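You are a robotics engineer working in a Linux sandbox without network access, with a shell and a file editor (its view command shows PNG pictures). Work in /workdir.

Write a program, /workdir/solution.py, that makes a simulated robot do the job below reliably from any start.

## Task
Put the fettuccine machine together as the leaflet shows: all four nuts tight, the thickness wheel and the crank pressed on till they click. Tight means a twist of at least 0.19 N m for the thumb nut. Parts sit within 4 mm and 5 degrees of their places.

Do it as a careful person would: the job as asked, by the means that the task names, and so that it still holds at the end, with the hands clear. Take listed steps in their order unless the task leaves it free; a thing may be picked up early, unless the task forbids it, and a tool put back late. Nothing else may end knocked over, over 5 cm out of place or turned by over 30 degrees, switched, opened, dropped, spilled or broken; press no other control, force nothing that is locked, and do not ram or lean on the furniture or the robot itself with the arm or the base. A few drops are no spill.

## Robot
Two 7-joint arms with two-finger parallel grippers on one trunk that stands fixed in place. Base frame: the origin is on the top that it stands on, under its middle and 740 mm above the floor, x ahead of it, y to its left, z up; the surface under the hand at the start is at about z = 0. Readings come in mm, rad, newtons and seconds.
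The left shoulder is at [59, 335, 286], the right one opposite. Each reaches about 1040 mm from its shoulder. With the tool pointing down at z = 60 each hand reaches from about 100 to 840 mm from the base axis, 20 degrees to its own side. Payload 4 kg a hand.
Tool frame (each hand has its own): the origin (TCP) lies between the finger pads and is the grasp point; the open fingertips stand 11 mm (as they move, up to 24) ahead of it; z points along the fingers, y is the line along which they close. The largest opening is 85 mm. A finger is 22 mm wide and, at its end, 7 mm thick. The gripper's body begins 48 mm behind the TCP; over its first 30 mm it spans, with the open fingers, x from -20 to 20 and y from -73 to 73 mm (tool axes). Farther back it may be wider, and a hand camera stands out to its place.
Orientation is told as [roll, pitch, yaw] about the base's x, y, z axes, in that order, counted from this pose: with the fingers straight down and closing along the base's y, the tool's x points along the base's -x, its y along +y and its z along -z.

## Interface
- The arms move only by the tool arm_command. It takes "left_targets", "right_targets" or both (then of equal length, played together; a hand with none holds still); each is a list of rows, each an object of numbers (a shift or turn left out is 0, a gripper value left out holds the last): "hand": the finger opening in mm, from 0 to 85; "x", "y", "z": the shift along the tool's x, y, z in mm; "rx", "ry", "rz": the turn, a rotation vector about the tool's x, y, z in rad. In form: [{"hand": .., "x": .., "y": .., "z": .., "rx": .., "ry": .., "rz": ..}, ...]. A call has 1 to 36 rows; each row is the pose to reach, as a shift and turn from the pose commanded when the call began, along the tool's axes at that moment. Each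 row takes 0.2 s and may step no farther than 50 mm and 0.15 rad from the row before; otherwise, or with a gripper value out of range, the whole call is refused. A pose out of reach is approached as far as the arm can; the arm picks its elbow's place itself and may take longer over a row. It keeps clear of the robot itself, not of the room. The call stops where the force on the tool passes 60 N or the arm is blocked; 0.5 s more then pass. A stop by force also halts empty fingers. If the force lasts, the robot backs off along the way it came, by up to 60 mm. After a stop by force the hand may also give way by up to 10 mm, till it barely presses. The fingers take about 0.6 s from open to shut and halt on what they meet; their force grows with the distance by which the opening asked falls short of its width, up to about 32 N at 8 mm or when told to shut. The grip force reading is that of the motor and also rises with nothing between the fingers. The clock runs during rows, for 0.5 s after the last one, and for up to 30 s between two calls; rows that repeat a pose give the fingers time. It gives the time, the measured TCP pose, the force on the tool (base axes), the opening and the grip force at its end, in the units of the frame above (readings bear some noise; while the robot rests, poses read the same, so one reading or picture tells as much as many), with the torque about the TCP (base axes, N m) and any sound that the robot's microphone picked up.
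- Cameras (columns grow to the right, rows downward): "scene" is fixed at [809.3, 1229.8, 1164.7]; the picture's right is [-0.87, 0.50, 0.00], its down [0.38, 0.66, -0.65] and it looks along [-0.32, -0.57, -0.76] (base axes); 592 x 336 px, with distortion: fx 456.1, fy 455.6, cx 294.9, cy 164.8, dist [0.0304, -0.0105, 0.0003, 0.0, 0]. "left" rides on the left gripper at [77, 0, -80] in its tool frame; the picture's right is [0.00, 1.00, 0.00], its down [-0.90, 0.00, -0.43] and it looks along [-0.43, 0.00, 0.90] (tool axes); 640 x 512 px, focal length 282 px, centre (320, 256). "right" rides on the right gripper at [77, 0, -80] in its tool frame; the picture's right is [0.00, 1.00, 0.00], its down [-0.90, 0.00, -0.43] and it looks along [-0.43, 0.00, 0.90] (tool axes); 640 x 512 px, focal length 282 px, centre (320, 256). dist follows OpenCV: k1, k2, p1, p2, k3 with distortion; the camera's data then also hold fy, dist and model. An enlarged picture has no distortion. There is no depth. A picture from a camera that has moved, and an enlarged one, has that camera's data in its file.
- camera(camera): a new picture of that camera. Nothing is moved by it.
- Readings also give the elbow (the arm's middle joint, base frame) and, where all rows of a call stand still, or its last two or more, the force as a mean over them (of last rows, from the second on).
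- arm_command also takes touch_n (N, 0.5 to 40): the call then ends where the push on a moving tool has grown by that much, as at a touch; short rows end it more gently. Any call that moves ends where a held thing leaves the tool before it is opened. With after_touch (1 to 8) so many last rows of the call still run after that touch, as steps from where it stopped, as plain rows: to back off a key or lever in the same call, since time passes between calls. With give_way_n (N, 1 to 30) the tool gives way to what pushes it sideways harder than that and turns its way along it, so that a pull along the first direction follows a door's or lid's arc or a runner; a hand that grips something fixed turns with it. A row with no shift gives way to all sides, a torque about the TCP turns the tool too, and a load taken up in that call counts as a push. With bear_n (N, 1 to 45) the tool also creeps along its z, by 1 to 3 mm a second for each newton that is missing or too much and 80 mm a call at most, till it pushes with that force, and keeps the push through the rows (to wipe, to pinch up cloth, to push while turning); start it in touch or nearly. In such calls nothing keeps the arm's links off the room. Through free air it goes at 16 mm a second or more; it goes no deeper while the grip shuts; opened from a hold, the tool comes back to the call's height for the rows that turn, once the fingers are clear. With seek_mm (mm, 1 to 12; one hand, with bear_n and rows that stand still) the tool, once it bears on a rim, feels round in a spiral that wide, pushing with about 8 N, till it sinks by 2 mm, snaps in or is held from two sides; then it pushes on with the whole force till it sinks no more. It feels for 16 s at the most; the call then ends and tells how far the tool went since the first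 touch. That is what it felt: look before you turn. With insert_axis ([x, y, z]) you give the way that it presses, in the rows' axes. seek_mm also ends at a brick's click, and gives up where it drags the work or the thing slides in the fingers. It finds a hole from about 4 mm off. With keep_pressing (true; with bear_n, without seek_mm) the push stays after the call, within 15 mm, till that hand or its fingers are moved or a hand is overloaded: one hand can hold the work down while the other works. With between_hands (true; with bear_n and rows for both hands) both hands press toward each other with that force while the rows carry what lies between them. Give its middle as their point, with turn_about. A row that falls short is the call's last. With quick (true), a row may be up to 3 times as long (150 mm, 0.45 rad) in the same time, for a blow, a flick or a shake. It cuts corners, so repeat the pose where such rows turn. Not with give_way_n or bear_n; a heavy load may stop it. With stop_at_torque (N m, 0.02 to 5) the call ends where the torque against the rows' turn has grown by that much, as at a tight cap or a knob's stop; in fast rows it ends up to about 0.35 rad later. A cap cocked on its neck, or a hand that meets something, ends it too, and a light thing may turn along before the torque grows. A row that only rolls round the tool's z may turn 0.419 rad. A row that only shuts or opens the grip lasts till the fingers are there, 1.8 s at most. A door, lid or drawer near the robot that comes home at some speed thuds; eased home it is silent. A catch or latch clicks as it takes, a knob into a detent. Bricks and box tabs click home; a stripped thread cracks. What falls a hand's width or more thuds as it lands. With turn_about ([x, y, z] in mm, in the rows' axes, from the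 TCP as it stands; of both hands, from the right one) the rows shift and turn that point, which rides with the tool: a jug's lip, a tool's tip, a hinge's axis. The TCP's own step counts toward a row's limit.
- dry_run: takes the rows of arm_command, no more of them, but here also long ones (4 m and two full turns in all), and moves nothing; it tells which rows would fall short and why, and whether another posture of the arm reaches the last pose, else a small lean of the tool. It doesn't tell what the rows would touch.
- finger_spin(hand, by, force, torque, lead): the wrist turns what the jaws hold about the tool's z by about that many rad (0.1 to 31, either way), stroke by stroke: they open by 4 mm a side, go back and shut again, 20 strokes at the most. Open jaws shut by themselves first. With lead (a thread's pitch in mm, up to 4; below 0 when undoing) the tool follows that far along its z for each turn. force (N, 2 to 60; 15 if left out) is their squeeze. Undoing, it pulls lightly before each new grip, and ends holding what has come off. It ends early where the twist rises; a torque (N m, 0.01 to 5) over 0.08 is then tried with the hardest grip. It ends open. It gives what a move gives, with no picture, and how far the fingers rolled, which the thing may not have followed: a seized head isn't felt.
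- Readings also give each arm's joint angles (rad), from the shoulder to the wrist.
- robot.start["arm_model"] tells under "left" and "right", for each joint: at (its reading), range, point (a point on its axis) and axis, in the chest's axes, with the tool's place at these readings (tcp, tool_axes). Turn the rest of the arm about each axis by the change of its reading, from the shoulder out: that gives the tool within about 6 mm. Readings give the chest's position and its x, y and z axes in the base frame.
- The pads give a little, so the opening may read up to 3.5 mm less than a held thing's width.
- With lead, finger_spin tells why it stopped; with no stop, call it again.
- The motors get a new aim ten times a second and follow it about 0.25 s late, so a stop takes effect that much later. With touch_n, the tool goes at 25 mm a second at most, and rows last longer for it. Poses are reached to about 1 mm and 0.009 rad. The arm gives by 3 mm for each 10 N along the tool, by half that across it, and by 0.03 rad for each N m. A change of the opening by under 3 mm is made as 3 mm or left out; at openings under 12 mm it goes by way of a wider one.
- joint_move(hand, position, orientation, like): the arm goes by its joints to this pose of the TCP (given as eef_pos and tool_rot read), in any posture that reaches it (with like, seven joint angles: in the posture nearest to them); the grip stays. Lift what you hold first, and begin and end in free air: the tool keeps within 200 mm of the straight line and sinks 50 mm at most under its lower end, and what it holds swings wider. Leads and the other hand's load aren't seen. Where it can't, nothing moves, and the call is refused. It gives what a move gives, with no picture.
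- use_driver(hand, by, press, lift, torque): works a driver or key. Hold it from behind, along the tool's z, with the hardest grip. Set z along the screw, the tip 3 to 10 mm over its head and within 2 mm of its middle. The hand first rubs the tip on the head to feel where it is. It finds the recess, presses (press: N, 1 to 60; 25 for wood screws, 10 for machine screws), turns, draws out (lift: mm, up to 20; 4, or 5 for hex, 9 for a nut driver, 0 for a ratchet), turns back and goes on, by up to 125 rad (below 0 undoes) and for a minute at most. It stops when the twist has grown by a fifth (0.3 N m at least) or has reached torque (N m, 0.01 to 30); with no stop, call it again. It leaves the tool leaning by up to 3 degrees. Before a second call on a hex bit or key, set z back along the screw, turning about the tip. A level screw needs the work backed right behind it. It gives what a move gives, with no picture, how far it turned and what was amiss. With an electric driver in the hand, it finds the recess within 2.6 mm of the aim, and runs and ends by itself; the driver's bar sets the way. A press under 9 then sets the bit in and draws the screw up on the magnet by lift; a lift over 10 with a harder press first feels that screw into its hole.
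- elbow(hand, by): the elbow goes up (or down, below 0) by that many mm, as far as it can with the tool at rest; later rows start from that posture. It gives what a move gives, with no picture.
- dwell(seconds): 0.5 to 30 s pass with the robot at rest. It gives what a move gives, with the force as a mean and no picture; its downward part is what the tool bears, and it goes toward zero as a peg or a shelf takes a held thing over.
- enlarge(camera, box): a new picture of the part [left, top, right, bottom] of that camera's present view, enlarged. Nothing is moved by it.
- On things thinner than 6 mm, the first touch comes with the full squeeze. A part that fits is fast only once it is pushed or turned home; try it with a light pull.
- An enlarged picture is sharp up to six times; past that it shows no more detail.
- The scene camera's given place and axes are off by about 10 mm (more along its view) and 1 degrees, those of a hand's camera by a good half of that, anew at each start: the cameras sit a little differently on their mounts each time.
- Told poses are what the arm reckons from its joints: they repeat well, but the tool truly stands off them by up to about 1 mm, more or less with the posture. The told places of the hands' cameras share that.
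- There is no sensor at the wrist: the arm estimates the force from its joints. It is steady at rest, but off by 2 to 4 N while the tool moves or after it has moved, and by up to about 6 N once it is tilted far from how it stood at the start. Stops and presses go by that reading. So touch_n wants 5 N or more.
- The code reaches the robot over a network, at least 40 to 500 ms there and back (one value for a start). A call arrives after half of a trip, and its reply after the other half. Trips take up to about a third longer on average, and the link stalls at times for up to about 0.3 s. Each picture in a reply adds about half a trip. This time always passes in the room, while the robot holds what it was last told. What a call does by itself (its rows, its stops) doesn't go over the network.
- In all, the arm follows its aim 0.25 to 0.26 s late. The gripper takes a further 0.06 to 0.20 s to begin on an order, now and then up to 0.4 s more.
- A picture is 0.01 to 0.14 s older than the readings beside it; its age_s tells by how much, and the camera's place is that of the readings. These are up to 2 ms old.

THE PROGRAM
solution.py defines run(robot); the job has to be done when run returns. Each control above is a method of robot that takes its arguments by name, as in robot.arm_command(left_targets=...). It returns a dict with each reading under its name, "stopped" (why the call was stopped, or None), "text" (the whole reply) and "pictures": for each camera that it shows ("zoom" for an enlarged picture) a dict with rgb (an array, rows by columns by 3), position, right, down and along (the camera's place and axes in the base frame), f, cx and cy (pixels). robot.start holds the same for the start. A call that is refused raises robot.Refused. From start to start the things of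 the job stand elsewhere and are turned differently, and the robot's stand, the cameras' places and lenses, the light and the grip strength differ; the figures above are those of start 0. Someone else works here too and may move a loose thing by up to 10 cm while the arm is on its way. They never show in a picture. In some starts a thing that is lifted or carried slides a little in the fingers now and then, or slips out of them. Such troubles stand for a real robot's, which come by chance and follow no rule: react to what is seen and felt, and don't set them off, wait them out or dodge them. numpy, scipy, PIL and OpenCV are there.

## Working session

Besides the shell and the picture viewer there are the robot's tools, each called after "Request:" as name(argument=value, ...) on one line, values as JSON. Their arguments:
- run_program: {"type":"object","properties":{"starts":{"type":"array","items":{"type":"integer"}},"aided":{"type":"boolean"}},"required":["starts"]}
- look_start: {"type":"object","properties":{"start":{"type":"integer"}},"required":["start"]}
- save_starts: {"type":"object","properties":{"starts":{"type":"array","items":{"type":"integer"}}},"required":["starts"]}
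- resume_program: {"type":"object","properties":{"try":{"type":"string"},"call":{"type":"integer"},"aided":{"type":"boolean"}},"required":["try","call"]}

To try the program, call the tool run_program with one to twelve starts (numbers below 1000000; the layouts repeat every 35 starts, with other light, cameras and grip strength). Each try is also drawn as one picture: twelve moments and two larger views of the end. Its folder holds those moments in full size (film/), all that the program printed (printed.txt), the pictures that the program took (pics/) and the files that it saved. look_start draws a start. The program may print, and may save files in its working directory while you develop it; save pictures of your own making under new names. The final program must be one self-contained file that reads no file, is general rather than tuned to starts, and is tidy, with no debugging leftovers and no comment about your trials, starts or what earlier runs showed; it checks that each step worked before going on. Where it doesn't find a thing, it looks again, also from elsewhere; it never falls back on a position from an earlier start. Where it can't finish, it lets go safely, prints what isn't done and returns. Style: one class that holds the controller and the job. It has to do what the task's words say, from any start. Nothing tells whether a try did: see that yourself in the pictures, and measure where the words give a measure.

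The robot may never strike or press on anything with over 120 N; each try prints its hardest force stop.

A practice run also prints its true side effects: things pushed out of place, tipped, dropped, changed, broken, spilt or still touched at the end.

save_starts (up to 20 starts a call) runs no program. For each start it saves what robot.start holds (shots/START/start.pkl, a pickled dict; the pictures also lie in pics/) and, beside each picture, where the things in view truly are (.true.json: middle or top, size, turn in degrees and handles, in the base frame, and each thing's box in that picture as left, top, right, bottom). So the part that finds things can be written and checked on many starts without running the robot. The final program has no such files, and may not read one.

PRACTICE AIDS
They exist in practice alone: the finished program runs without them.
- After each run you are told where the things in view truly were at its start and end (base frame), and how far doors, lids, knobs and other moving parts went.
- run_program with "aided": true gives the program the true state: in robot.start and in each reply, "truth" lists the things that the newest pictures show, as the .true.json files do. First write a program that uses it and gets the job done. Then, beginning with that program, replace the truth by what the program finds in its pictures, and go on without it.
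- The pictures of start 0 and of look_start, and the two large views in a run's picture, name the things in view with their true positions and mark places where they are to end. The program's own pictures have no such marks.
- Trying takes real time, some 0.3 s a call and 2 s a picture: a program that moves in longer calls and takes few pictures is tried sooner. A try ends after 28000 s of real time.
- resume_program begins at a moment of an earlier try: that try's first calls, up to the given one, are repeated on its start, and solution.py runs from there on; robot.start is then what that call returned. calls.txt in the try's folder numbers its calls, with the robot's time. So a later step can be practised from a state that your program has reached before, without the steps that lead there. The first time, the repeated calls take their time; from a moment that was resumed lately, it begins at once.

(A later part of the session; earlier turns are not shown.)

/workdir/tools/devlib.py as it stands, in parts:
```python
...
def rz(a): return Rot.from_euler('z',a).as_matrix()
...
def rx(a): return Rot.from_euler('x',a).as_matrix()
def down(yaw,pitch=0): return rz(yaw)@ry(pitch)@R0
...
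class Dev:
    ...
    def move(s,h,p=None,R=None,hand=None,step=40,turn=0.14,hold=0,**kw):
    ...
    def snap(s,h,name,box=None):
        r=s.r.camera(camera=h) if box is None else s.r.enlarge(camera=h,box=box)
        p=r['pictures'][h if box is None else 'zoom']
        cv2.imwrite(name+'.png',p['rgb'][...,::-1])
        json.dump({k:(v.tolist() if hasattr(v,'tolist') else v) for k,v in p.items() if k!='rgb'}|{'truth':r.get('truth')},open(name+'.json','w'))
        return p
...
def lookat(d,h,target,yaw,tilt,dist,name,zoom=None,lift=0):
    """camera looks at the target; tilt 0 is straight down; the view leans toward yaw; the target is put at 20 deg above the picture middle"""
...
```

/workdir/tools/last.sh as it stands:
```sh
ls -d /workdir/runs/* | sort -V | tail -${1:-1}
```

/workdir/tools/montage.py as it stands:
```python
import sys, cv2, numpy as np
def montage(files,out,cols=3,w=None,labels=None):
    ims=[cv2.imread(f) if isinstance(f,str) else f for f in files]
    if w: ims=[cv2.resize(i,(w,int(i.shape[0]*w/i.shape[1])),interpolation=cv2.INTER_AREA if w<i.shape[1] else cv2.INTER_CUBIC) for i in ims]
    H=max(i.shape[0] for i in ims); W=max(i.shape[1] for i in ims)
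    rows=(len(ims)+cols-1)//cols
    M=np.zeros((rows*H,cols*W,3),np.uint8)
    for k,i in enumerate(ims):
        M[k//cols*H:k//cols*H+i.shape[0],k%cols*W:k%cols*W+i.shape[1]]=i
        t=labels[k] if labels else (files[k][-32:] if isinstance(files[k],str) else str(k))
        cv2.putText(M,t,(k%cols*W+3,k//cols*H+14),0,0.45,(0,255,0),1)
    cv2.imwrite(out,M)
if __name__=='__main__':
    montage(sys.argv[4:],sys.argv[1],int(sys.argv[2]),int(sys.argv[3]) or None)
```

View /workdir/tmp/m1.png

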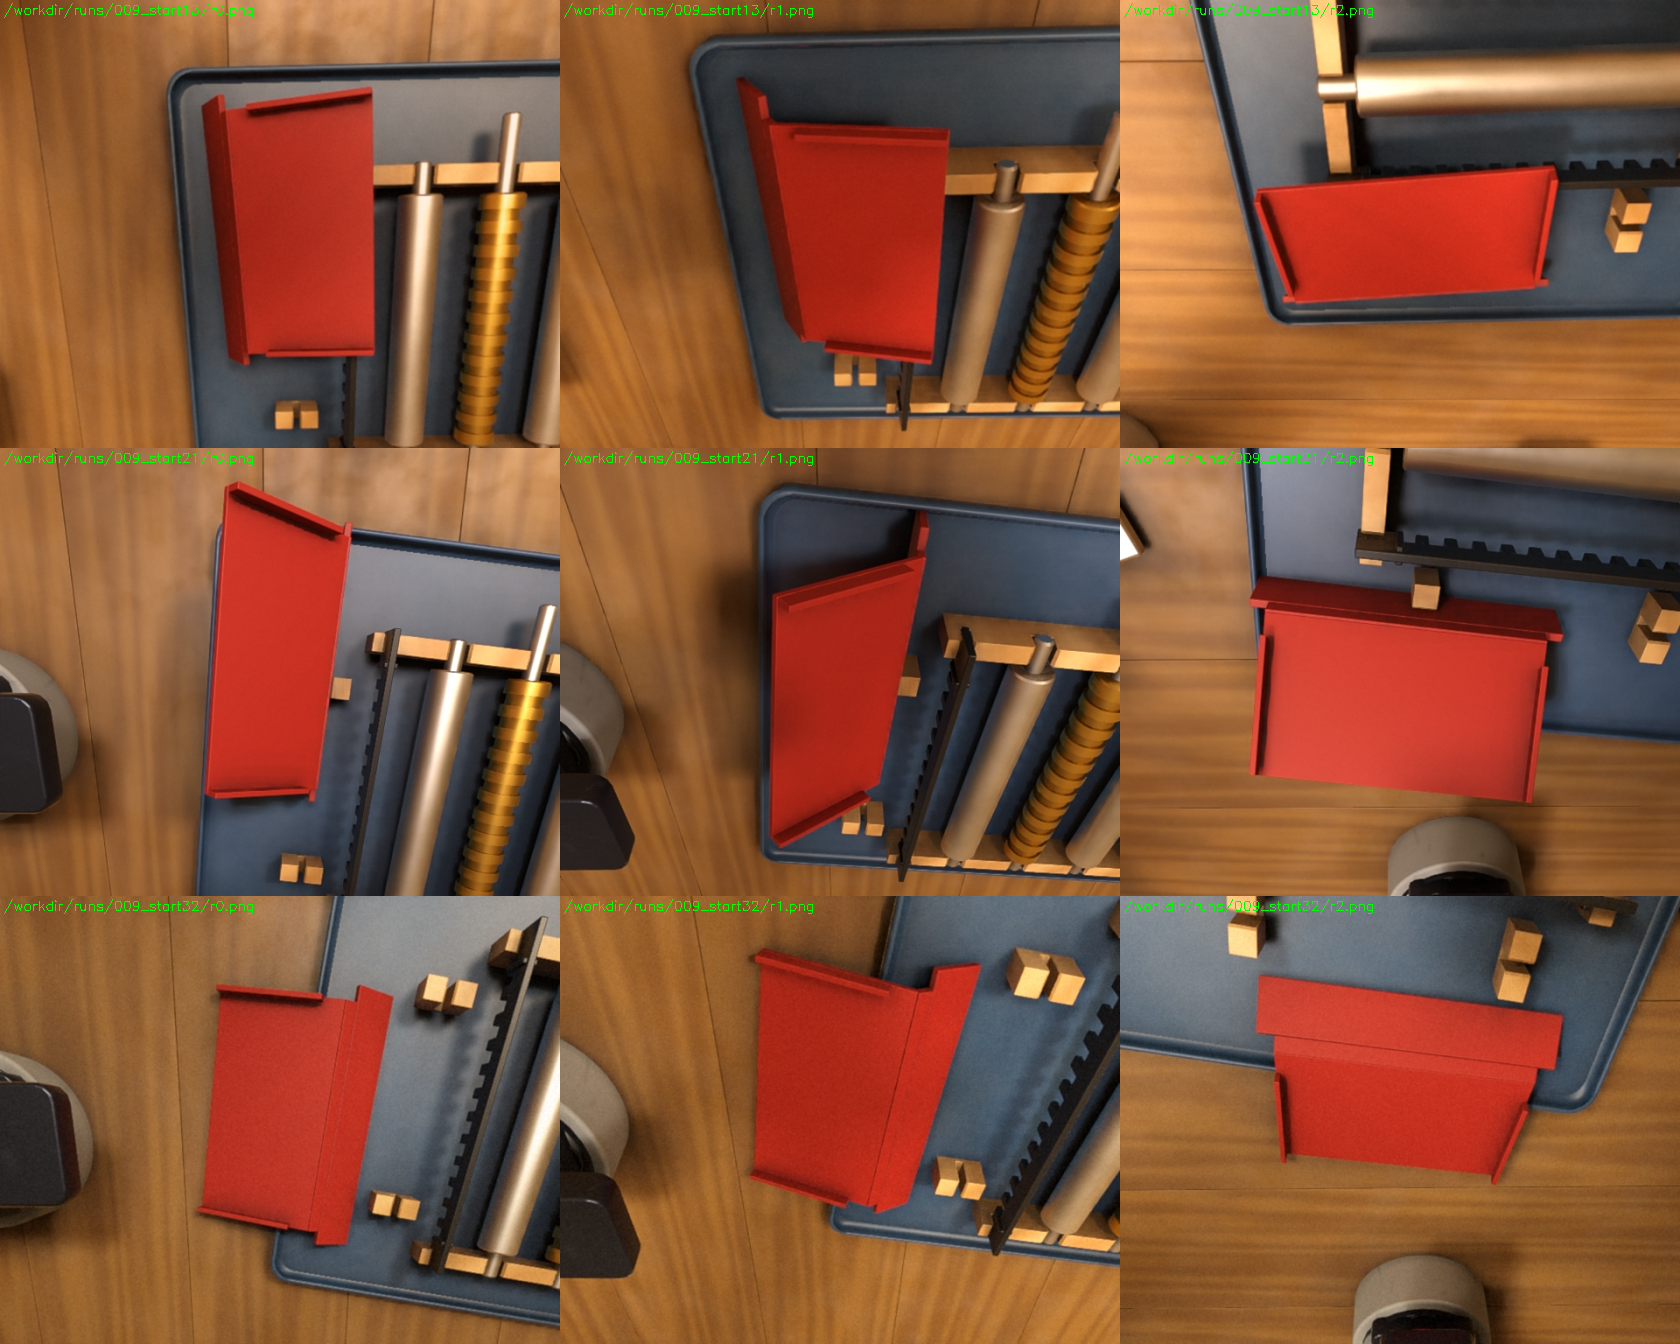

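```bash
cd /workdir
cat > tools/ba.py <<'E'
# bundle adjustment on SIFT features: camera mount of a hand
import numpy as np, cv2, json, sys
from scipy.spatial.transform import Rotation as Rot
from scipy.optimize import least_squares
def load(f):
    j=json.load(open(f+'.json')); j['bgr']=cv2.imread(f+'.png')
    R=np.array([j['right'],j['down'],j['along']]).T; u,_,v=np.linalg.svd(R); j['R']=u@v; j['p']=np.array(j['position']); return j
def cam(v,m): return v['p']+v['R']@m[:3], v['R']@Rot.from_rotvec(m[3:6]).as_matrix()
def rays(v,uv,m):
    p,R=cam(v,m); d=np.c_[(uv[:,0]-v['cx'])/v['f'],(uv[:,1]-v['cy'])/v['f'],np.ones(len(uv))]@R.T
    return p,d/np.linalg.norm(d,axis=1)[:,None]
def ortho(v,m,c,yaw,z,half,res):
    p,R=cam(v,m); n=int(2*half/res); a=(np.arange(n)-n/2)*res
    X,Y=np.meshgrid(a,-a); cs,sn=np.cos(yaw),np.sin(yaw)
    P=np.stack([c[0]+cs*X-sn*Y,c[1]+sn*X+cs*Y,np.full_like(X,z)],-1)
    q=(P-p)@R
    return cv2.remap(v['bgr'],(v['cx']+v['f']*q[...,0]/q[...,2]).astype('f4'),(v['cy']+v['f']*q[...,1]/q[...,2]).astype('f4'),cv2.INTER_CUBIC)
def mount(V):
    sift=cv2.SIFT_create(3000,contrastThreshold=0.01)
    F=[sift.detectAndCompute(cv2.cvtColor(v['bgr'],6),None) for v in V]
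    M=[]
    for i in range(len(V)):
        for j in range(i):
            ms=[a for a,b in cv2.BFMatcher().knnMatch(F[i][1],F[j][1],k=2) if a.distance<0.7*b.distance]
            if len(ms)<4: continue
            A=np.array([F[i][0][a.queryIdx].pt for a in ms]); B=np.array([F[j][0][a.trainIdx].pt for a in ms])
            M.append((i,j,A,B))
    def res(m):
        o=[]
        for i,j,A,B in M:
            p,d=rays(V[i],A,m); q,e=rays(V[j],B,m); n=np.cross(d,e); n/=np.linalg.norm(n,axis=1)[:,None]
            o.append(n@(p-q))
        return np.concatenate(o+[m[:3]/8,m[3:]/0.02])
    m=np.zeros(6)
    for s in (5,2,0.7): m=least_squares(res,m,loss='cauchy',f_scale=s,x_scale=[1,1,1,.003,.003,.003]).x
    r=res(m); print('n',len(r),'median',np.median(abs(r)),'mount',m.round(4))
    return m
def grid(im,half,res,step=10):
    n=im.shape[0]
    for t in np.arange(-half//step*step,half+1,step):
        k=int(round(n/2+t/res)); big=t%50==0
        ov=im.copy(); cv2.line(ov,(k,0),(k,n),(255,255,0),1); cv2.line(ov,(0,k),(n,k),(255,255,0),1)
        a=0.6 if big else 0.22; im[:]=cv2.addWeighted(ov,a,im,1-a,0)
        if big: cv2.putText(im,'%d'%t,(k+2,12),0,.4,(0,255,0)); cv2.putText(im,'%d'%-t,(2,k-2),0,.4,(0,255,0))
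    return im
E
python3 - <<'E'
import sys; sys.path.insert(0,'/workdir/tools')
from ba import *
from montage import montage
V=[load('/workdir/runs/007_start0/'+k) for k in 'f0 f1 f2 f3 f4 f5 g0 g1 g2 g3'.split()]
m=mount(V); np.save('/workdir/tmp/m0.npy',m)
yaw=np.radians(159); c=np.array([342,351])+22*np.array([np.cos(yaw),np.sin(yaw)])
ims=[grid(ortho(V[k],m,c,yaw,z,150,1/3),150,1/3) for k,z in [(6,128),(7,128),(6,6),(5,6)]]
montage(ims,'/workdir/tmp/m1.png',2)
E
```

```text
n 2489 median 0.9745690121692787 mount [ 4.800000e-01 -1.575690e+02  4.364837e+02  9.660000e-02 -4.325000e-01
  5.346000e-01]
```

View /workdir/tmp/m1.png

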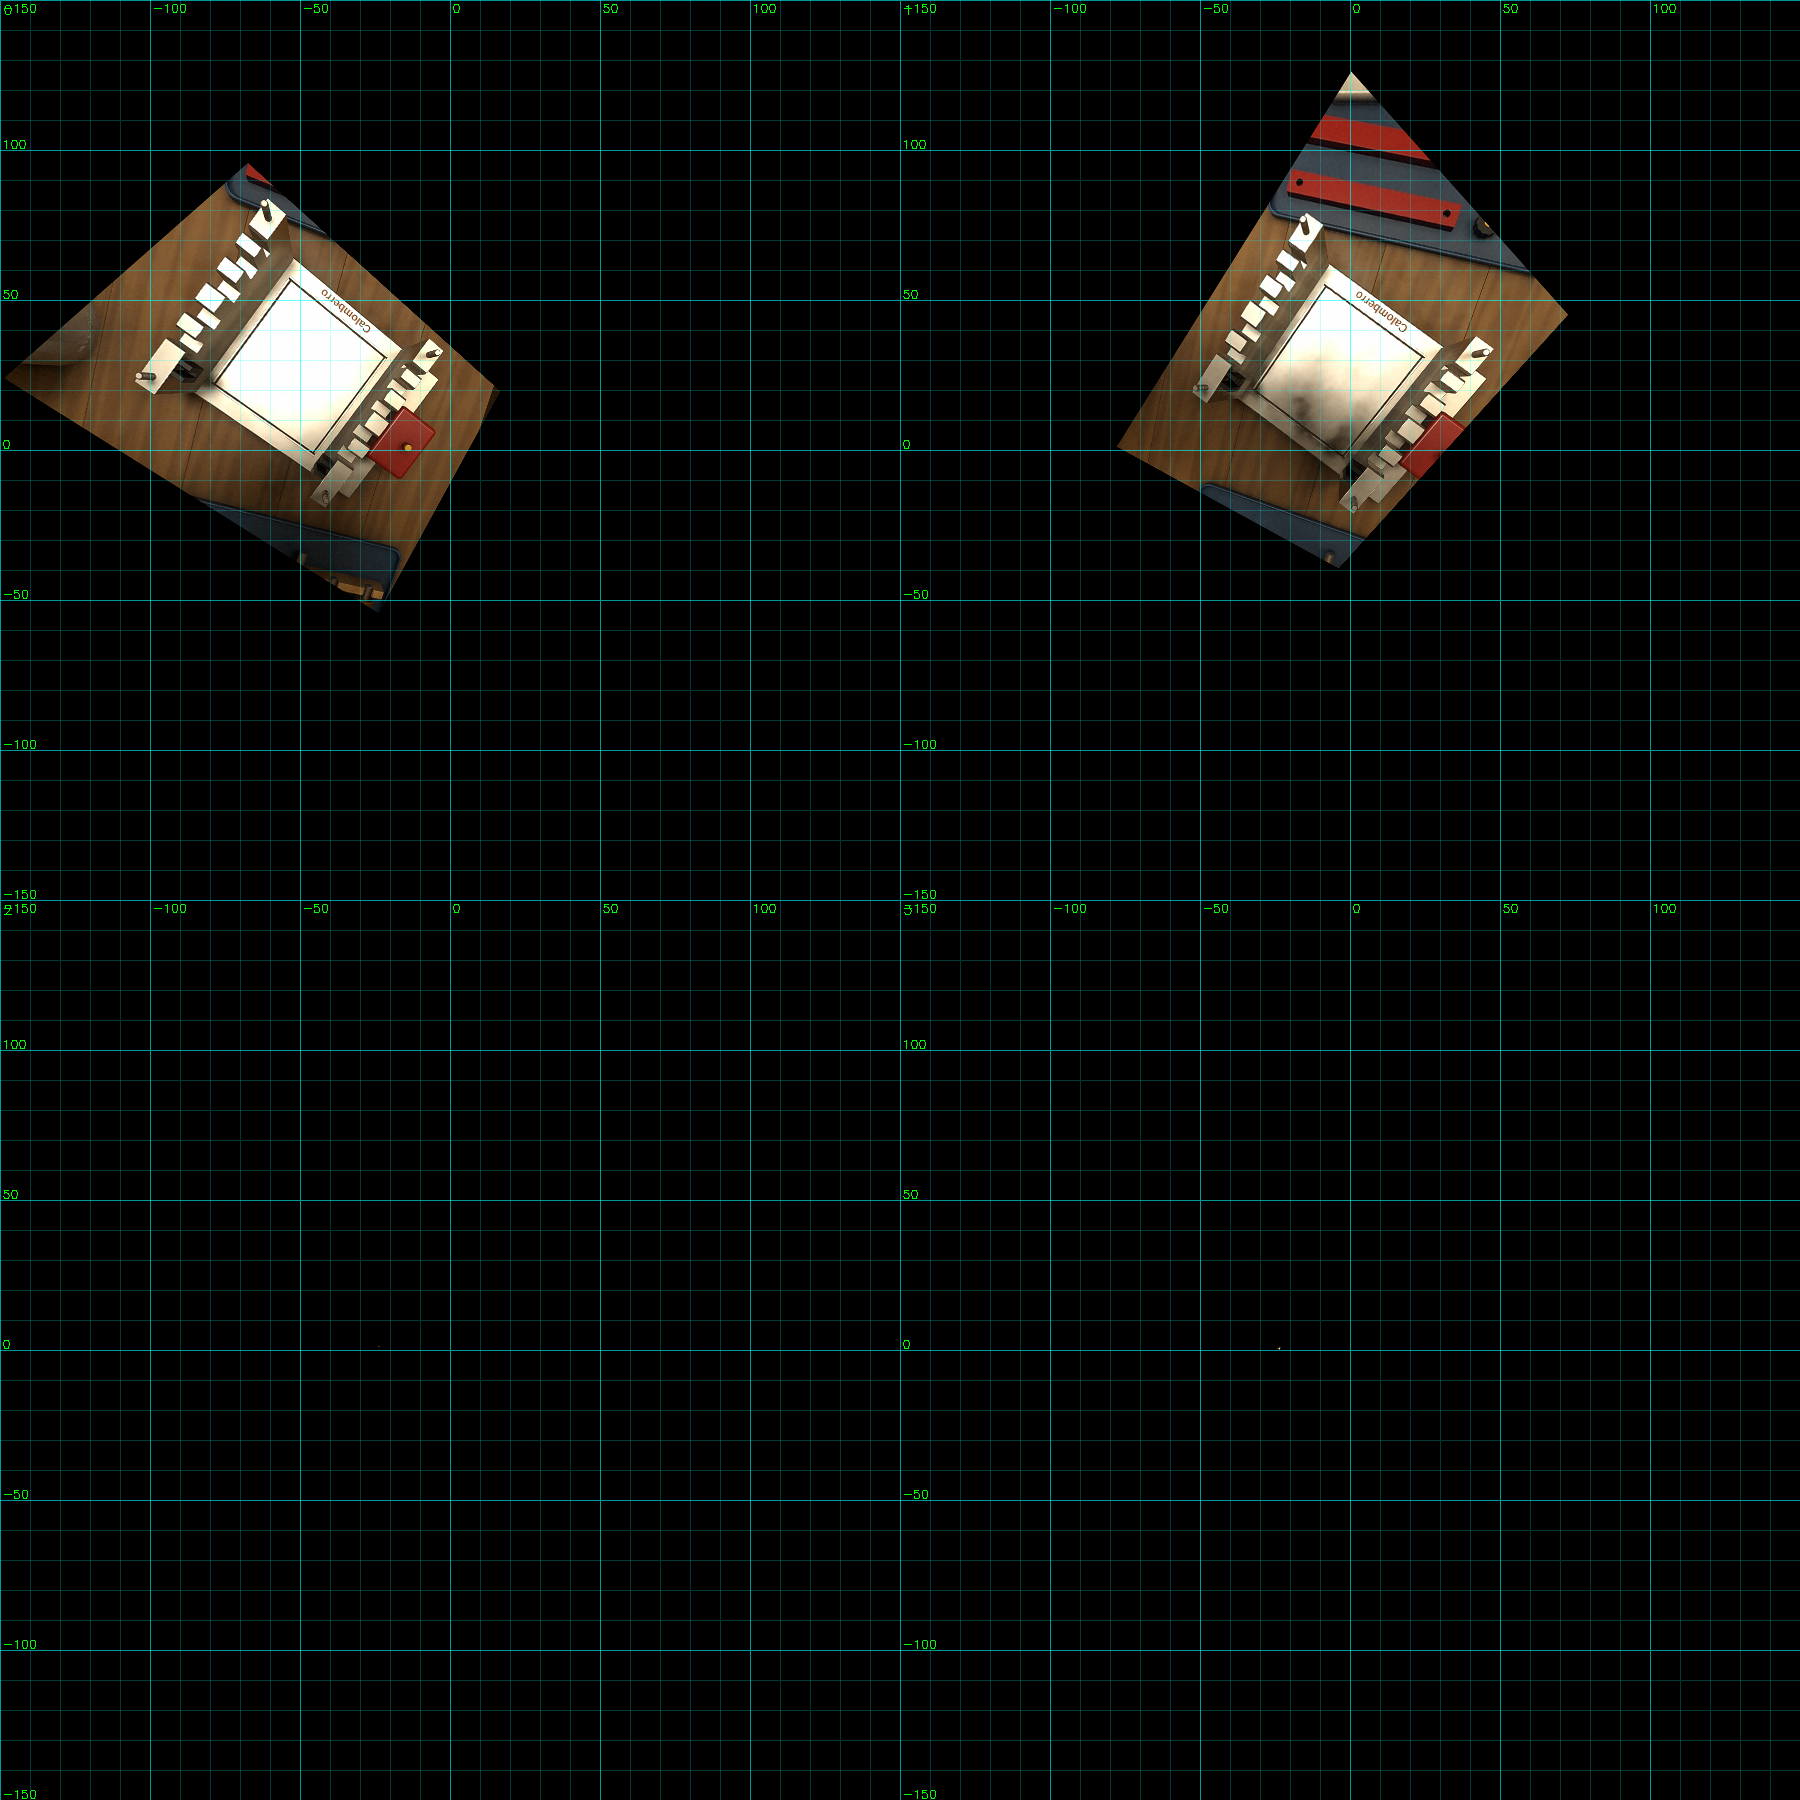

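```bash
cd /workdir; python3 - <<'E'
import re
s=open('tools/ba.py').read()
s=s.replace("""            o.append(n@(p-q))
        return np.concatenate(o+[m[:3]/8,m[3:]/0.02])
    m=np.zeros(6)
    for s in (5,2,0.7): m=least_squares(res,m,loss='cauchy',f_scale=s,x_scale=[1,1,1,.003,.003,.003]).x
""","""            b=(p-q)/np.linalg.norm(p-q); n1=np.cross(b,d); n2=np.cross(b,e)
            o.append(np.einsum('ij,ij->i',n1,e)/np.sqrt((n1**2).sum(1)+(n2**2).sum(1))*600)
        return np.concatenate(o)
    m=np.zeros(6)
    for s in (8,4,2,1,1):
        w=1/np.sqrt(1+(res(m)/s)**2)**2
        m=least_squares(lambda m:np.r_[w*res(m),m[:3]/3,m[3:]/0.01],m,x_scale=[1,1,1,.003,.003,.003]).x
""")
open('tools/ba.py','w').write(s)
E
python3 - <<'E'
import sys; sys.path.insert(0,'/workdir/tools')
from ba import *
from montage import montage
V=[load('/workdir/runs/007_start0/'+k) for k in 'f0 f1 f2 f3 f4 f5 g0 g1 g2 g3'.split()]
m=mount(V); np.save('/workdir/tmp/m0.npy',m)
yaw=np.radians(159); c=np.array([342,351])+22*np.array([np.cos(yaw),np.sin(yaw)])
ims=[grid(ortho(V[k],m,c,yaw,z,150,1/3),150,1/3) for k,z in [(6,128),(7,128),(6,6),(5,6)]]
montage(ims,'/workdir/tmp/m1.png',2)
E
```

```text
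n 2483 median 1.949797127280227 mount [-0.002  -0.1199  0.3272 -0.0189 -0.0046  0.0102]
```

View /workdir/tmp/m1.png

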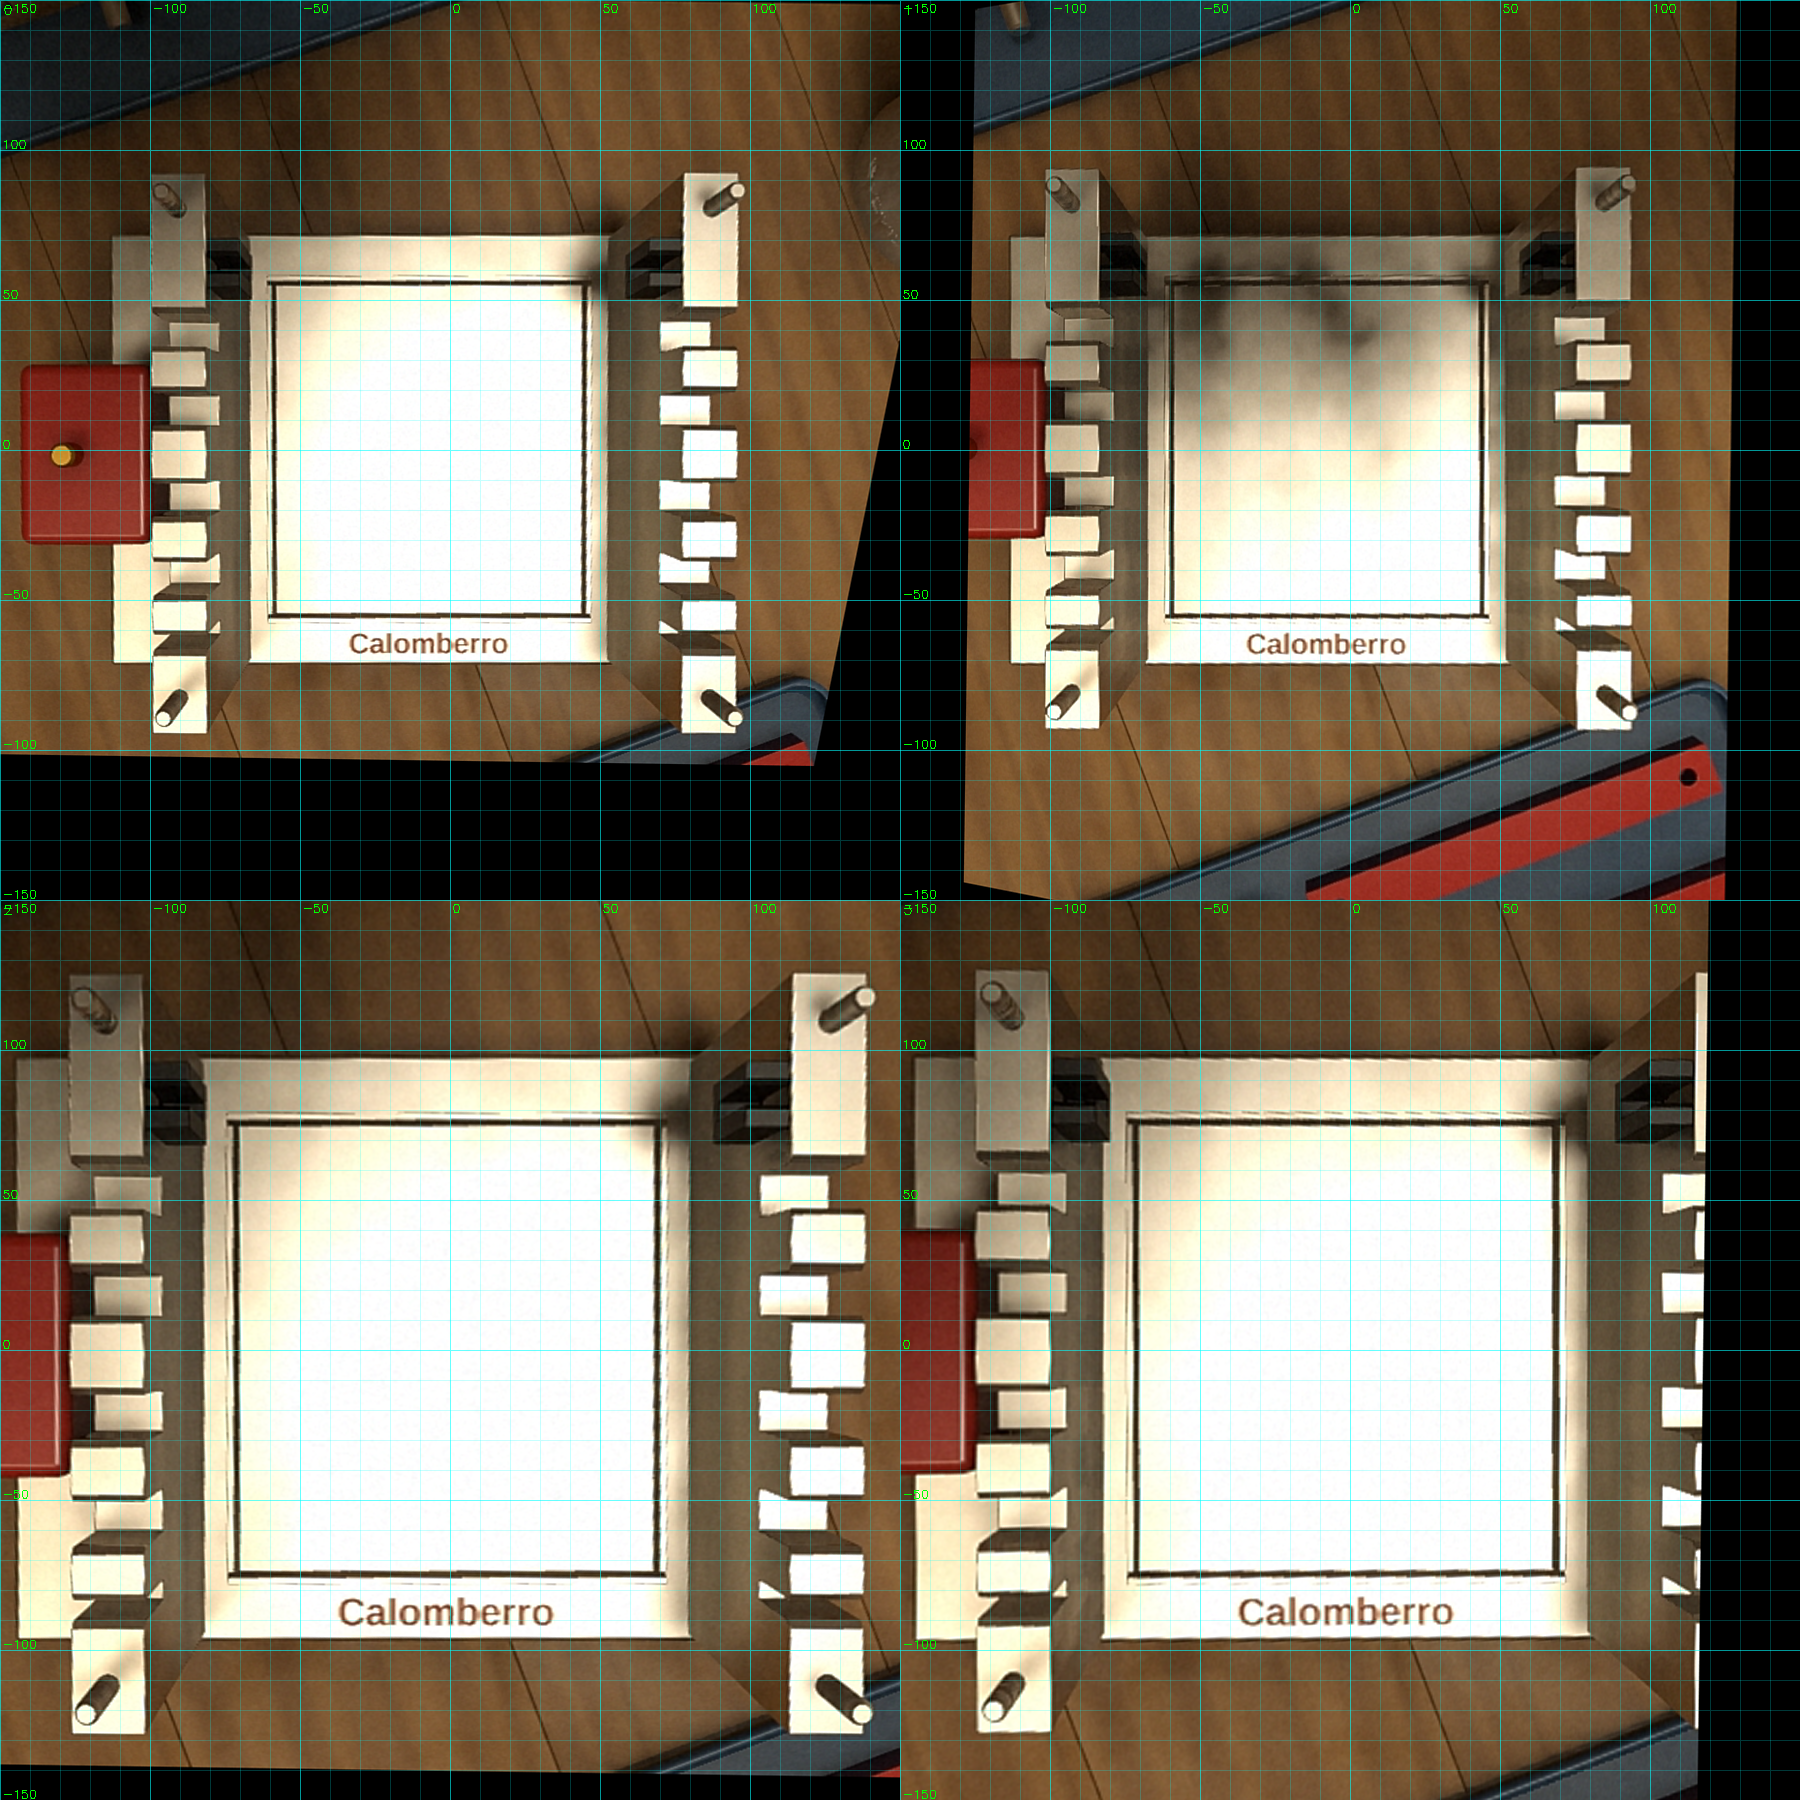

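```bash
cd /workdir; mkdir -p src; cat > src/a_head.py <<'E'
"""Puts the fettuccine machine together in the order of its leaflet.

Every part is known as a solid model. The hand camera finds a part by fitting the model's edges to a
picture: on the table before it is gripped, in the fingers before it is set in, and in the machine
afterwards. Lengths are in mm, angles in rad, and a pose is a 4 x 4 matrix.
"""
from collections import namedtuple

import cv2
import numpy as np
from scipy.optimize import least_squares
from scipy.spatial.transform import Rotation

DEG = np.pi / 180
X, Y, Z = np.eye(3)


# ---------------------------------------------------------------- poses

def shift(x=0.0, y=0.0, z=0.0):
    pose = np.eye(4)
    pose[:3, 3] = x, y, z
    return pose


def turn(axis, angle=1.0):
    pose = np.eye(4)
    pose[:3, :3] = cv2.Rodrigues(np.asarray(axis, float) * angle)[0]
    return pose


def nudge(step):
    """The pose of a shift (first three numbers) and a rotation vector (last three)."""
    return shift(*step[:3]) @ turn(step[3:6])


def step_of(pose):
    return np.r_[pose[:3, 3], Rotation.from_matrix(pose[:3, :3]).as_rotvec()]


def flat(x, y, z, yaw):
    return shift(x, y, z) @ turn(Z, yaw)


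def inverse(pose):
    out = np.eye(4)
    out[:3, :3] = pose[:3, :3].T
    out[:3, 3] = -pose[:3, :3].T @ pose[:3, 3]
    return out


def carry(pose, points):
    return np.asarray(points, float) @ pose[:3, :3].T + pose[:3, 3]


def yaw_of(pose):
    return np.arctan2(pose[1, 0], pose[0, 0])


def wrap(angle):
    return (angle + np.pi) % (2 * np.pi) - np.pi


def unit(vectors):
    return vectors / np.maximum(np.linalg.norm(vectors, axis=-1, keepdims=True), 1e-9)


def apart(a, b):
    """Distance and angle between two poses."""
    step = step_of(inverse(a) @ b)
    return np.linalg.norm(step[:3]), np.linalg.norm(step[3:])

E
cat > src/b_solids.py <<'E'

# ---------------------------------------------------------------- solid models

# solids: convex bodies, each as FACES planes (n, d) with n.p + d <= 0 inside; points and tangents:
# samples of the sharp edges; rods: (end, end, radius) of the round bodies, whose outline depends on the view.
Shape = namedtuple("Shape", "solids points tangents rods")
FACES = 12
NO_SOLIDS, NO_POINTS = np.zeros((0, FACES, 4)), np.zeros((0, 3))


def samples_on(length, gap=2.5):
    count = max(2, int(round(length / gap)))
    return (np.arange(count)[:, None] + 0.5) / count


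def line(a, b):
    a, b = np.asarray(a, float), np.asarray(b, float)
    t = samples_on(np.linalg.norm(b - a))
    return Shape(NO_SOLIDS, a + t * (b - a), np.tile(unit(b - a), (len(t), 1)), [])


def ring(centre, radius, axis=2):
    u, v = np.roll(np.eye(3), -axis, 0)[1:]
    a = 2 * np.pi * samples_on(2 * np.pi * radius, 1.5)
    return Shape(NO_SOLIDS, centre + radius * (np.cos(a) * u + np.sin(a) * v), np.cos(a) * v - np.sin(a) * u, [])


def join(*shapes):
    return Shape(*(np.concatenate([s[k] for s in shapes]) for k in range(3)), sum((s.rods for s in shapes), []))


def prism(outline, low, high, axis=2):
    """A convex outline, given in the two axes that follow `axis`, swept along that axis."""
    w, u, v = np.roll(np.eye(3), -axis, 0)
    low, high = sorted((low, high))
    corners = np.array([a * u + b * v for a, b in outline])
    planes, edges = [np.r_[w, -high], np.r_[-w, low]], []
    for a, b in zip(corners, np.roll(corners, -1, 0)):
        normal = unit(np.cross(b - a, w))
        normal *= np.sign(normal @ (a - corners.mean(0)))
        planes.append(np.r_[normal, -normal @ a])
        edges += [line(a + low * w, b + low * w), line(a + high * w, b + high * w), line(a + low * w, a + high * w)]
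    return join(*edges)._replace(solids=np.array([planes + planes[:1] * (FACES - len(planes))]))


def box(xs, ys, zs):
    return prism([(xs[0], ys[0]), (xs[1], ys[0]), (xs[1], ys[1]), (xs[0], ys[1])], *zs)


def blank(shape):
    """The same body without edges: it only hides things."""
    return Shape(shape.solids, NO_POINTS, NO_POINTS, [])


def rod(at, radius, low, high, axis=2, rims=True):
    w, u, v = np.roll(np.eye(3), -axis, 0)
    angles = np.arange(FACES - 2) * 2 * np.pi / (FACES - 2)
    body = blank(prism(at + radius * np.c_[np.cos(angles), np.sin(angles)], low, high, axis))
    ends = [at[0] * u + at[1] * v + h * w for h in (low, high)]
    return join(body._replace(rods=[(*ends, radius)]), *(ring(end, radius, axis) for end in ends if rims))


def moved(shape, pose):
    normals = shape.solids[..., :3] @ pose[:3, :3].T
    solids = np.concatenate([normals, (shape.solids[..., 3] - normals @ pose[:3, 3])[..., None]], -1)
    return Shape(solids, carry(pose, shape.points), shape.tangents @ pose[:3, :3].T,
                 [(carry(pose, a), carry(pose, b), r) for a, b, r in shape.rods])


def inside(solids, points, margin=0.0):
    hit = np.zeros(len(points), bool)
    for planes in solids:
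        hit |= (points @ planes[:, :3].T + planes[:, 3]).max(1) < margin
    return hit


def fused(*shapes):
    """Shapes joined into one body: edges that vanish in a flat face or inside the body are dropped."""
    shape = join(*shapes)
    u = unit(np.cross(shape.tangents, [0.31, 0.53, 0.79]))
    v = np.cross(shape.tangents, u)
    angles = np.arange(24) * np.pi / 12
    filled = sum(inside(shape.solids, shape.points + 0.2 * (np.cos(a) * u + np.sin(a) * v), 1e-6) for a in angles)
    keep = (abs(filled - 12) > 1) & (filled < 22)
    return shape._replace(points=shape.points[keep], tangents=shape.tangents[keep])


def hidden(solids, eye, points):
    """Which points cannot be seen from the eye."""
    rays = points - eye
    rays *= 1 - 0.8 / np.linalg.norm(rays, axis=1, keepdims=True)
    out = np.zeros(len(points), bool)
    for planes in solids:
        rate = rays @ planes[:, :3].T
        with np.errstate(divide="ignore", invalid="ignore"):
            t = -(planes[:, :3] @ eye + planes[:, 3] + 0.1) / rate
        enter = np.where(rate < 0, t, 0).max(1)
        leave = np.where(rate >= 0, t, 1).min(1)
        out |= np.maximum(enter, 0) < np.minimum(leave, 1)
    return out


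def outline(shape, eye):
    """Points and tangents of all edges, with the outlines of the round bodies as seen from the eye."""
    parts = [shape]
    for a, b, radius in shape.rods:
        axis = unit(b - a)
        toward = eye - a - axis * (axis @ (eye - a))
        lean = min(radius / np.linalg.norm(toward), 1.0)
        for side in (-1, 1):
            out = radius * (lean * unit(toward) + side * np.sqrt(1 - lean ** 2) * np.cross(axis, unit(toward)))
            parts.append(line(a + out, b + out))
    return join(*parts)[1:3]

E
cat > src/d_vision.py <<'E'

# ---------------------------------------------------------------- fitting models to pictures

# image: smoothed RGB; camera and tool: their poses in the base frame; cover: solids of the fingers there.
View = namedtuple("View", "image f centre camera tool cover")
Match = namedtuple("Match", "points normals found weight")
EDGE_STEP = 5.0         # grey levels a pixel that count as half an edge


def project(view, points):
    """Pixels of points given in the camera's axes."""
    return view.centre + view.f * points[:, :2] / np.maximum(points[:, 2:], 1.0)


def sample(image, pixels):
    pixels = pixels.astype(np.float32)
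    return cv2.remap(image, pixels[..., 0], pixels[..., 1], cv2.INTER_LINEAR, borderMode=cv2.BORDER_REPLICATE)


def in_picture(view, pixels, margin=3):
    return ((pixels > margin) & (pixels < np.array(view.image.shape[1::-1]) - 1 - margin)).all(-1)


def visible_edges(view, shape, pose, others=NO_SOLIDS):
    """Edge points of the shape that the view shows, with their pixels and their normals in the picture."""
    to_camera = inverse(view.camera) @ pose
    eye = inverse(to_camera)[:3, 3]
    points, tangents = outline(shape, eye)
    pixels = project(view, carry(to_camera, points))
    along = project(view, carry(to_camera, points + 0.1 * tangents)) - pixels
    depth = carry(to_camera, points)[:, 2]
    keep = np.flatnonzero(in_picture(view, pixels) & (depth > 15)
                          & (np.linalg.norm(along, axis=1) * depth > 0.03 * view.f))
    keep = keep[~hidden(shape.solids, eye, points[keep])]
    keep = keep[~hidden(np.concatenate([view.cover, others]), view.camera[:3, 3], carry(pose, points[keep]))]
    return points[keep], pixels[keep], unit(along[keep])[:, ::-1] * [1, -1]


def match_edges(view, shape, pose, reach, others=NO_SOLIDS):
    """For each visible edge point, the clearest nearby step in the picture across that edge."""
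    points, pixels, normals = visible_edges(view, shape, pose, others)
    if not len(points):
        return Match(points, normals, pixels, np.zeros(0))
    steps = np.arange(-np.ceil(2 * reach + 1), np.ceil(2 * reach + 1) + 0.1, 0.5)
    across = pixels[:, None] + steps[:, None] * normals[:, None]
    sideways = normals[:, None, ::-1] * [1, -1]
    profile = sum(sample(view.image, across + k * sideways) for k in (-1.5, 0, 1.5)) / 3
    slope = np.sqrt(((profile[:, 2:] - profile[:, :-2]) ** 2).mean(2))
    before, here, after = slope[:, :-2], slope[:, 1:-1], slope[:, 2:]
    offset = steps[2:-2] + 0.25 * (before - after) / np.minimum(before - 2 * here + after, -1e-6)
    strength = here ** 2 / (here ** 2 + EDGE_STEP ** 2) * ((here >= before) & (here > after))
    best = (strength * np.sqrt(here) * np.exp(-0.5 * (steps[2:-2] / reach) ** 2)).argmax(1)
    rows = np.arange(len(points))
    weight = strength[rows, best]
    return Match(points, normals, pixels + normals * np.where(weight > 0, offset[rows, best], 0)[:, None], weight)


def misses(view, match, to_camera):
    return ((project(view, carry(to_camera, match.points)) - match.found) * match.normals).sum(1)


def fit(views, shape, place, slack, reaches=(6, 4, 2.5, 1.5, 1.2), others=NO_SOLIDS):
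    """The numbers p for which the shape's edges lie best on the pictures.

    place(p, k) gives the poses of the camera and of the shape for view k; slack is how far from zero
    each number is expected to be.
    """
    slack = np.asarray(slack, float)
    p = np.zeros(len(slack))

    def residual(q):
        poses = [place(q, k) for k in range(len(views))]
        return np.concatenate([misses(v, m, inverse(c) @ s) for v, m, (c, s) in zip(views, matches, poses)])

    for reach in reaches:
        matches = []
        for k, view in enumerate(views):
            camera, pose = place(p, k)
            matches.append(match_edges(view._replace(camera=camera), shape, pose, reach, others))
        strength = np.concatenate([m.weight for m in matches])
        for _ in range(4):
            r = residual(p)
            jacobian = np.stack([(residual(p + d) - r) * 100 for d in np.diag(slack / 100)], 1)
            weighted = jacobian.T * (0.2 * strength / (1 + (r / (0.5 * reach)) ** 2) ** 2)
            p = p - slack * np.linalg.solve(weighted @ jacobian + np.eye(len(p)), weighted @ r + p / slack)
    return p


def edge_score(view, shape, pose, others=NO_SOLIDS):
    """The share of the visible edge points that lie on an edge of the picture, and their number."""
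    match = match_edges(view, shape, pose, 1.2, others)
    hits = match.weight * np.exp(-0.5 * (misses(view, match, inverse(view.camera) @ pose) / 0.9) ** 2)
    return hits.sum() / max(len(hits), 1), len(hits)

E
cat > tools/dv.py <<'E'
# dev helpers on top of src/*
import sys, json, glob, os
sys.path.insert(0,'/workdir/tools')
from montage import montage
G=globals()
for f in sorted(glob.glob('/workdir/src/[a-f]_*.py')):
    exec(compile(open(f).read(),f,'exec'),G)
np.set_printoptions(suppress=True,precision=3,linewidth=170)
def loadv(f,mount=np.zeros(6)):
    j=json.load(open(f+'.json')); rgb=cv2.imread(f+'.png')[...,::-1]
    T=np.eye(4); T[:3,:3]=Rotation.from_matrix(np.array([j['right'],j['down'],j['along']]).T).as_matrix(); T[:3,3]=j['position']
    return View(cv2.GaussianBlur(rgb.astype('f4'),(0,0),0.8),j['f'],np.array([j['cx'],j['cy']])-0.5,T@nudge(mount),None,NO_SOLIDS)
def draw(view,items,scale=2,others=NO_SOLIDS,crop=False):
    im=cv2.resize(view.image[...,::-1].clip(0,255).astype('u1'),None,fx=scale,fy=scale,interpolation=cv2.INTER_CUBIC); allp=[]
    for shape,pose in items:
        _,px,_=visible_edges(view,shape,pose,others); allp.append(px)
        for u in (px+0.5)*scale-0.5: cv2.circle(im,(int(u[0]*16),int(u[1]*16)),14,(0,255,0),-1,cv2.LINE_AA,4)
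    if crop:
        p=np.concatenate(allp)*scale; a=np.maximum(p.min(0)-25,0).astype(int); b=(p.max(0)+25).astype(int); im=im[a[1]:b[1],a[0]:b[0]].copy()
    return im
def lastruns(n=1): 
    return sorted(glob.glob('/workdir/runs/*'),key=lambda s:(int(os.path.basename(s).split('_')[0]),int(s.split('start')[1].split('_')[0])))[-n:]
def fit_dims(views,build,dims,free,pose0,mount0,mount_slack=(3,3,3,.01,.01,.01),pose_slack=(5,5,1e-3,1e-6,1e-6,.03),reaches=(6,4,3,2,1.5,1.2,1.2),vslack=(.4,.4,.4,.001,.001,.001),others=NO_SOLIDS,dslack=2.):
    """joint fit of model dimensions, object pose, camera mount and small per-view errors"""
    global samples_on, fused
    so,fu=samples_on,fused
    dims=dict(dims); nv=len(views); nd=len(free)
    slack=np.r_[[dslack]*nd,pose_slack,mount_slack,np.tile(vslack,nv)]
    p=np.zeros(len(slack)); d0=np.array([dims[k] for k in free],float)
    cams=lambda p:[v.camera@nudge(mount0+p[nd+6:nd+12]+p[nd+12+6*k:nd+18+6*k]) for k,v in enumerate(views)]
    pose=lambda p:pose0@nudge(p[nd:nd+6])
    D=lambda p:dims|dict(zip(free,d0+p[:nd]))
    for reach in reaches:
        log=[]; keeps=[]
        def rec(l,gap=2.5): r=so(l,gap); log.append(r); return r
        def frec(*s):
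            a=join(*s); G['samples_on']=so; b=fu(*s); G['samples_on']=rec
            S={tuple(x) for x in np.c_[b.points,b.tangents]}; keeps.append(np.array([tuple(x) in S for x in np.c_[a.points,a.tangents]],bool)); return b
        G['samples_on'],G['fused']=rec,frec
        sh=build(D(p)); eyes=[carry(inverse(pose(p)),c[:3,3]) for c in cams(p)]
        base=[outline(sh,e)[0] for e in eyes]
        dP=[]
        for i in range(nd):
            it=iter(log); ki=iter(keeps)
            def frep(*s): a=join(*s); k=next(ki); return a._replace(points=a.points[k],tangents=a.tangents[k])
            G['samples_on'],G['fused']=(lambda l,gap=2.5:next(it)),frep
            q=p.copy(); q[i]+=0.01; s2=build(D(q)); dP.append([(outline(s2,e)[0]-b)/0.01 for e,b in zip(eyes,base)])
        G['samples_on'],G['fused']=so,fu
        M=[match_edges(v._replace(camera=c),sh,pose(p),reach,others) for v,c in zip(views,cams(p))]
        from scipy.spatial import cKDTree
        idx=[cKDTree(b).query(m.points)[1] if len(m.points) else np.zeros(0,int) for b,m in zip(base,M)]
        dPk=[np.array([dP[i][k][idx[k]] for i in range(nd)]).reshape(nd,-1,3) for k in range(nv)]
        pb=p.copy()
        def res(q): return np.concatenate([misses(v,m._replace(points=m.points+np.tensordot(q[:nd]-pb[:nd],dPk[k],1)),inverse(c)@pose(q)) for k,(v,m,c) in enumerate(zip(views,M,cams(q)))])
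        w0=np.concatenate([m.weight for m in M])
        for _ in range(3):
            r=res(p); J=np.stack([(res(p+d)-r)*100 for d in np.diag(slack/100)],1)
            W=J.T*(0.2*w0/(1+(r/(0.5*reach))**2)**2); H=W@J+np.eye(len(p))
            p=p-slack*np.linalg.solve(H,W@r+p/slack)
    sd=slack*np.sqrt(np.diag(np.linalg.inv(H)))
    print('median miss',np.median(abs(res(p))[w0>0.5]).round(2),'n',len(w0))
    print(', '.join('%s=%.2f(%.2f)'%(k,d0[i]+p[i],sd[i]) for i,k in enumerate(free)))
    print('pose',pose(p)[:3,3],step_of(pose(p))[3:]/DEG,'mount',(mount0+p[nd+6:nd+12])*[1,1,1,1/DEG,1/DEG,1/DEG],'sd',sd[nd+6:nd+12]*[1,1,1,1/DEG,1/DEG,1/DEG])
    print('view errs rms',np.sqrt((p[nd+12:].reshape(-1,6)**2).mean(0))*[1,1,1,1/DEG,1/DEG,1/DEG])
    return D(p),pose(p),mount0+p[nd+6:nd+12],[v._replace(camera=c) for v,c in zip(views,cams(p))]
E
cat > tmp/body.py <<'E'
def run(robot):
    d=Dev(robot)
    c=np.array([321.5,359,0]); a=159*D
    L=lambda x,y,z: c+rz(a)@np.array([x,y,z])
    k=0
    for (pt,yaw,tilt,dist,zoom) in [((88,0,120),-21,10,200,1.5),((88,0,120),-21,40,220,1.5),((-88,0,120),-21,10,220,1.5),((80,62,120),-60,35,190,4),((0,0,60),-111,30,330,1.7),((88,-50,120),-111,10,200,2.5),((-88,0,120),-156,10,220,1.6),
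        ((88,0,120),-201,45,260,2),((80,62,120),-201,30,200,4),((-100,0,120),-201,10,200,1.6),((0,0,60),-201,20,330,1.6),((-80,62,120),-246,5,200,4),((0,0,60),-291,30,330,1.7),((0,-70,6),-291,15,330,3),((0,0,60),-246,10,450,2.2)]:
        lookat(d,'left',L(*pt),yaw*D,tilt*D,dist,'h%02d'%k,zoom=zoom,lift=18); k+=1
    d.move('left',[450,300,300],down(-180*D))
    d.move('left',[450,300,300],down(-90*D),hand=0)
    d.move('right',[400,-80,330],down(0))
    d.move('right',[400,-80,330],rx(60*D)@down(0))
    d.snap('right','grip0')
    d.move('left',[400,200,300],down(0*D),hand=0)
    d.snap('right','grip1')
    d.move('left',[400,200,300],down(-90*D),hand=85)
    d.snap('right','grip2')
    d.move('left',[400,200,300],down(-90*D),hand=25)
    d.snap('right','grip3')
    d.snap('left','fing25')
E
cat tools/devlib.py tmp/body.py > solution.py
```

```text
(no output)
```

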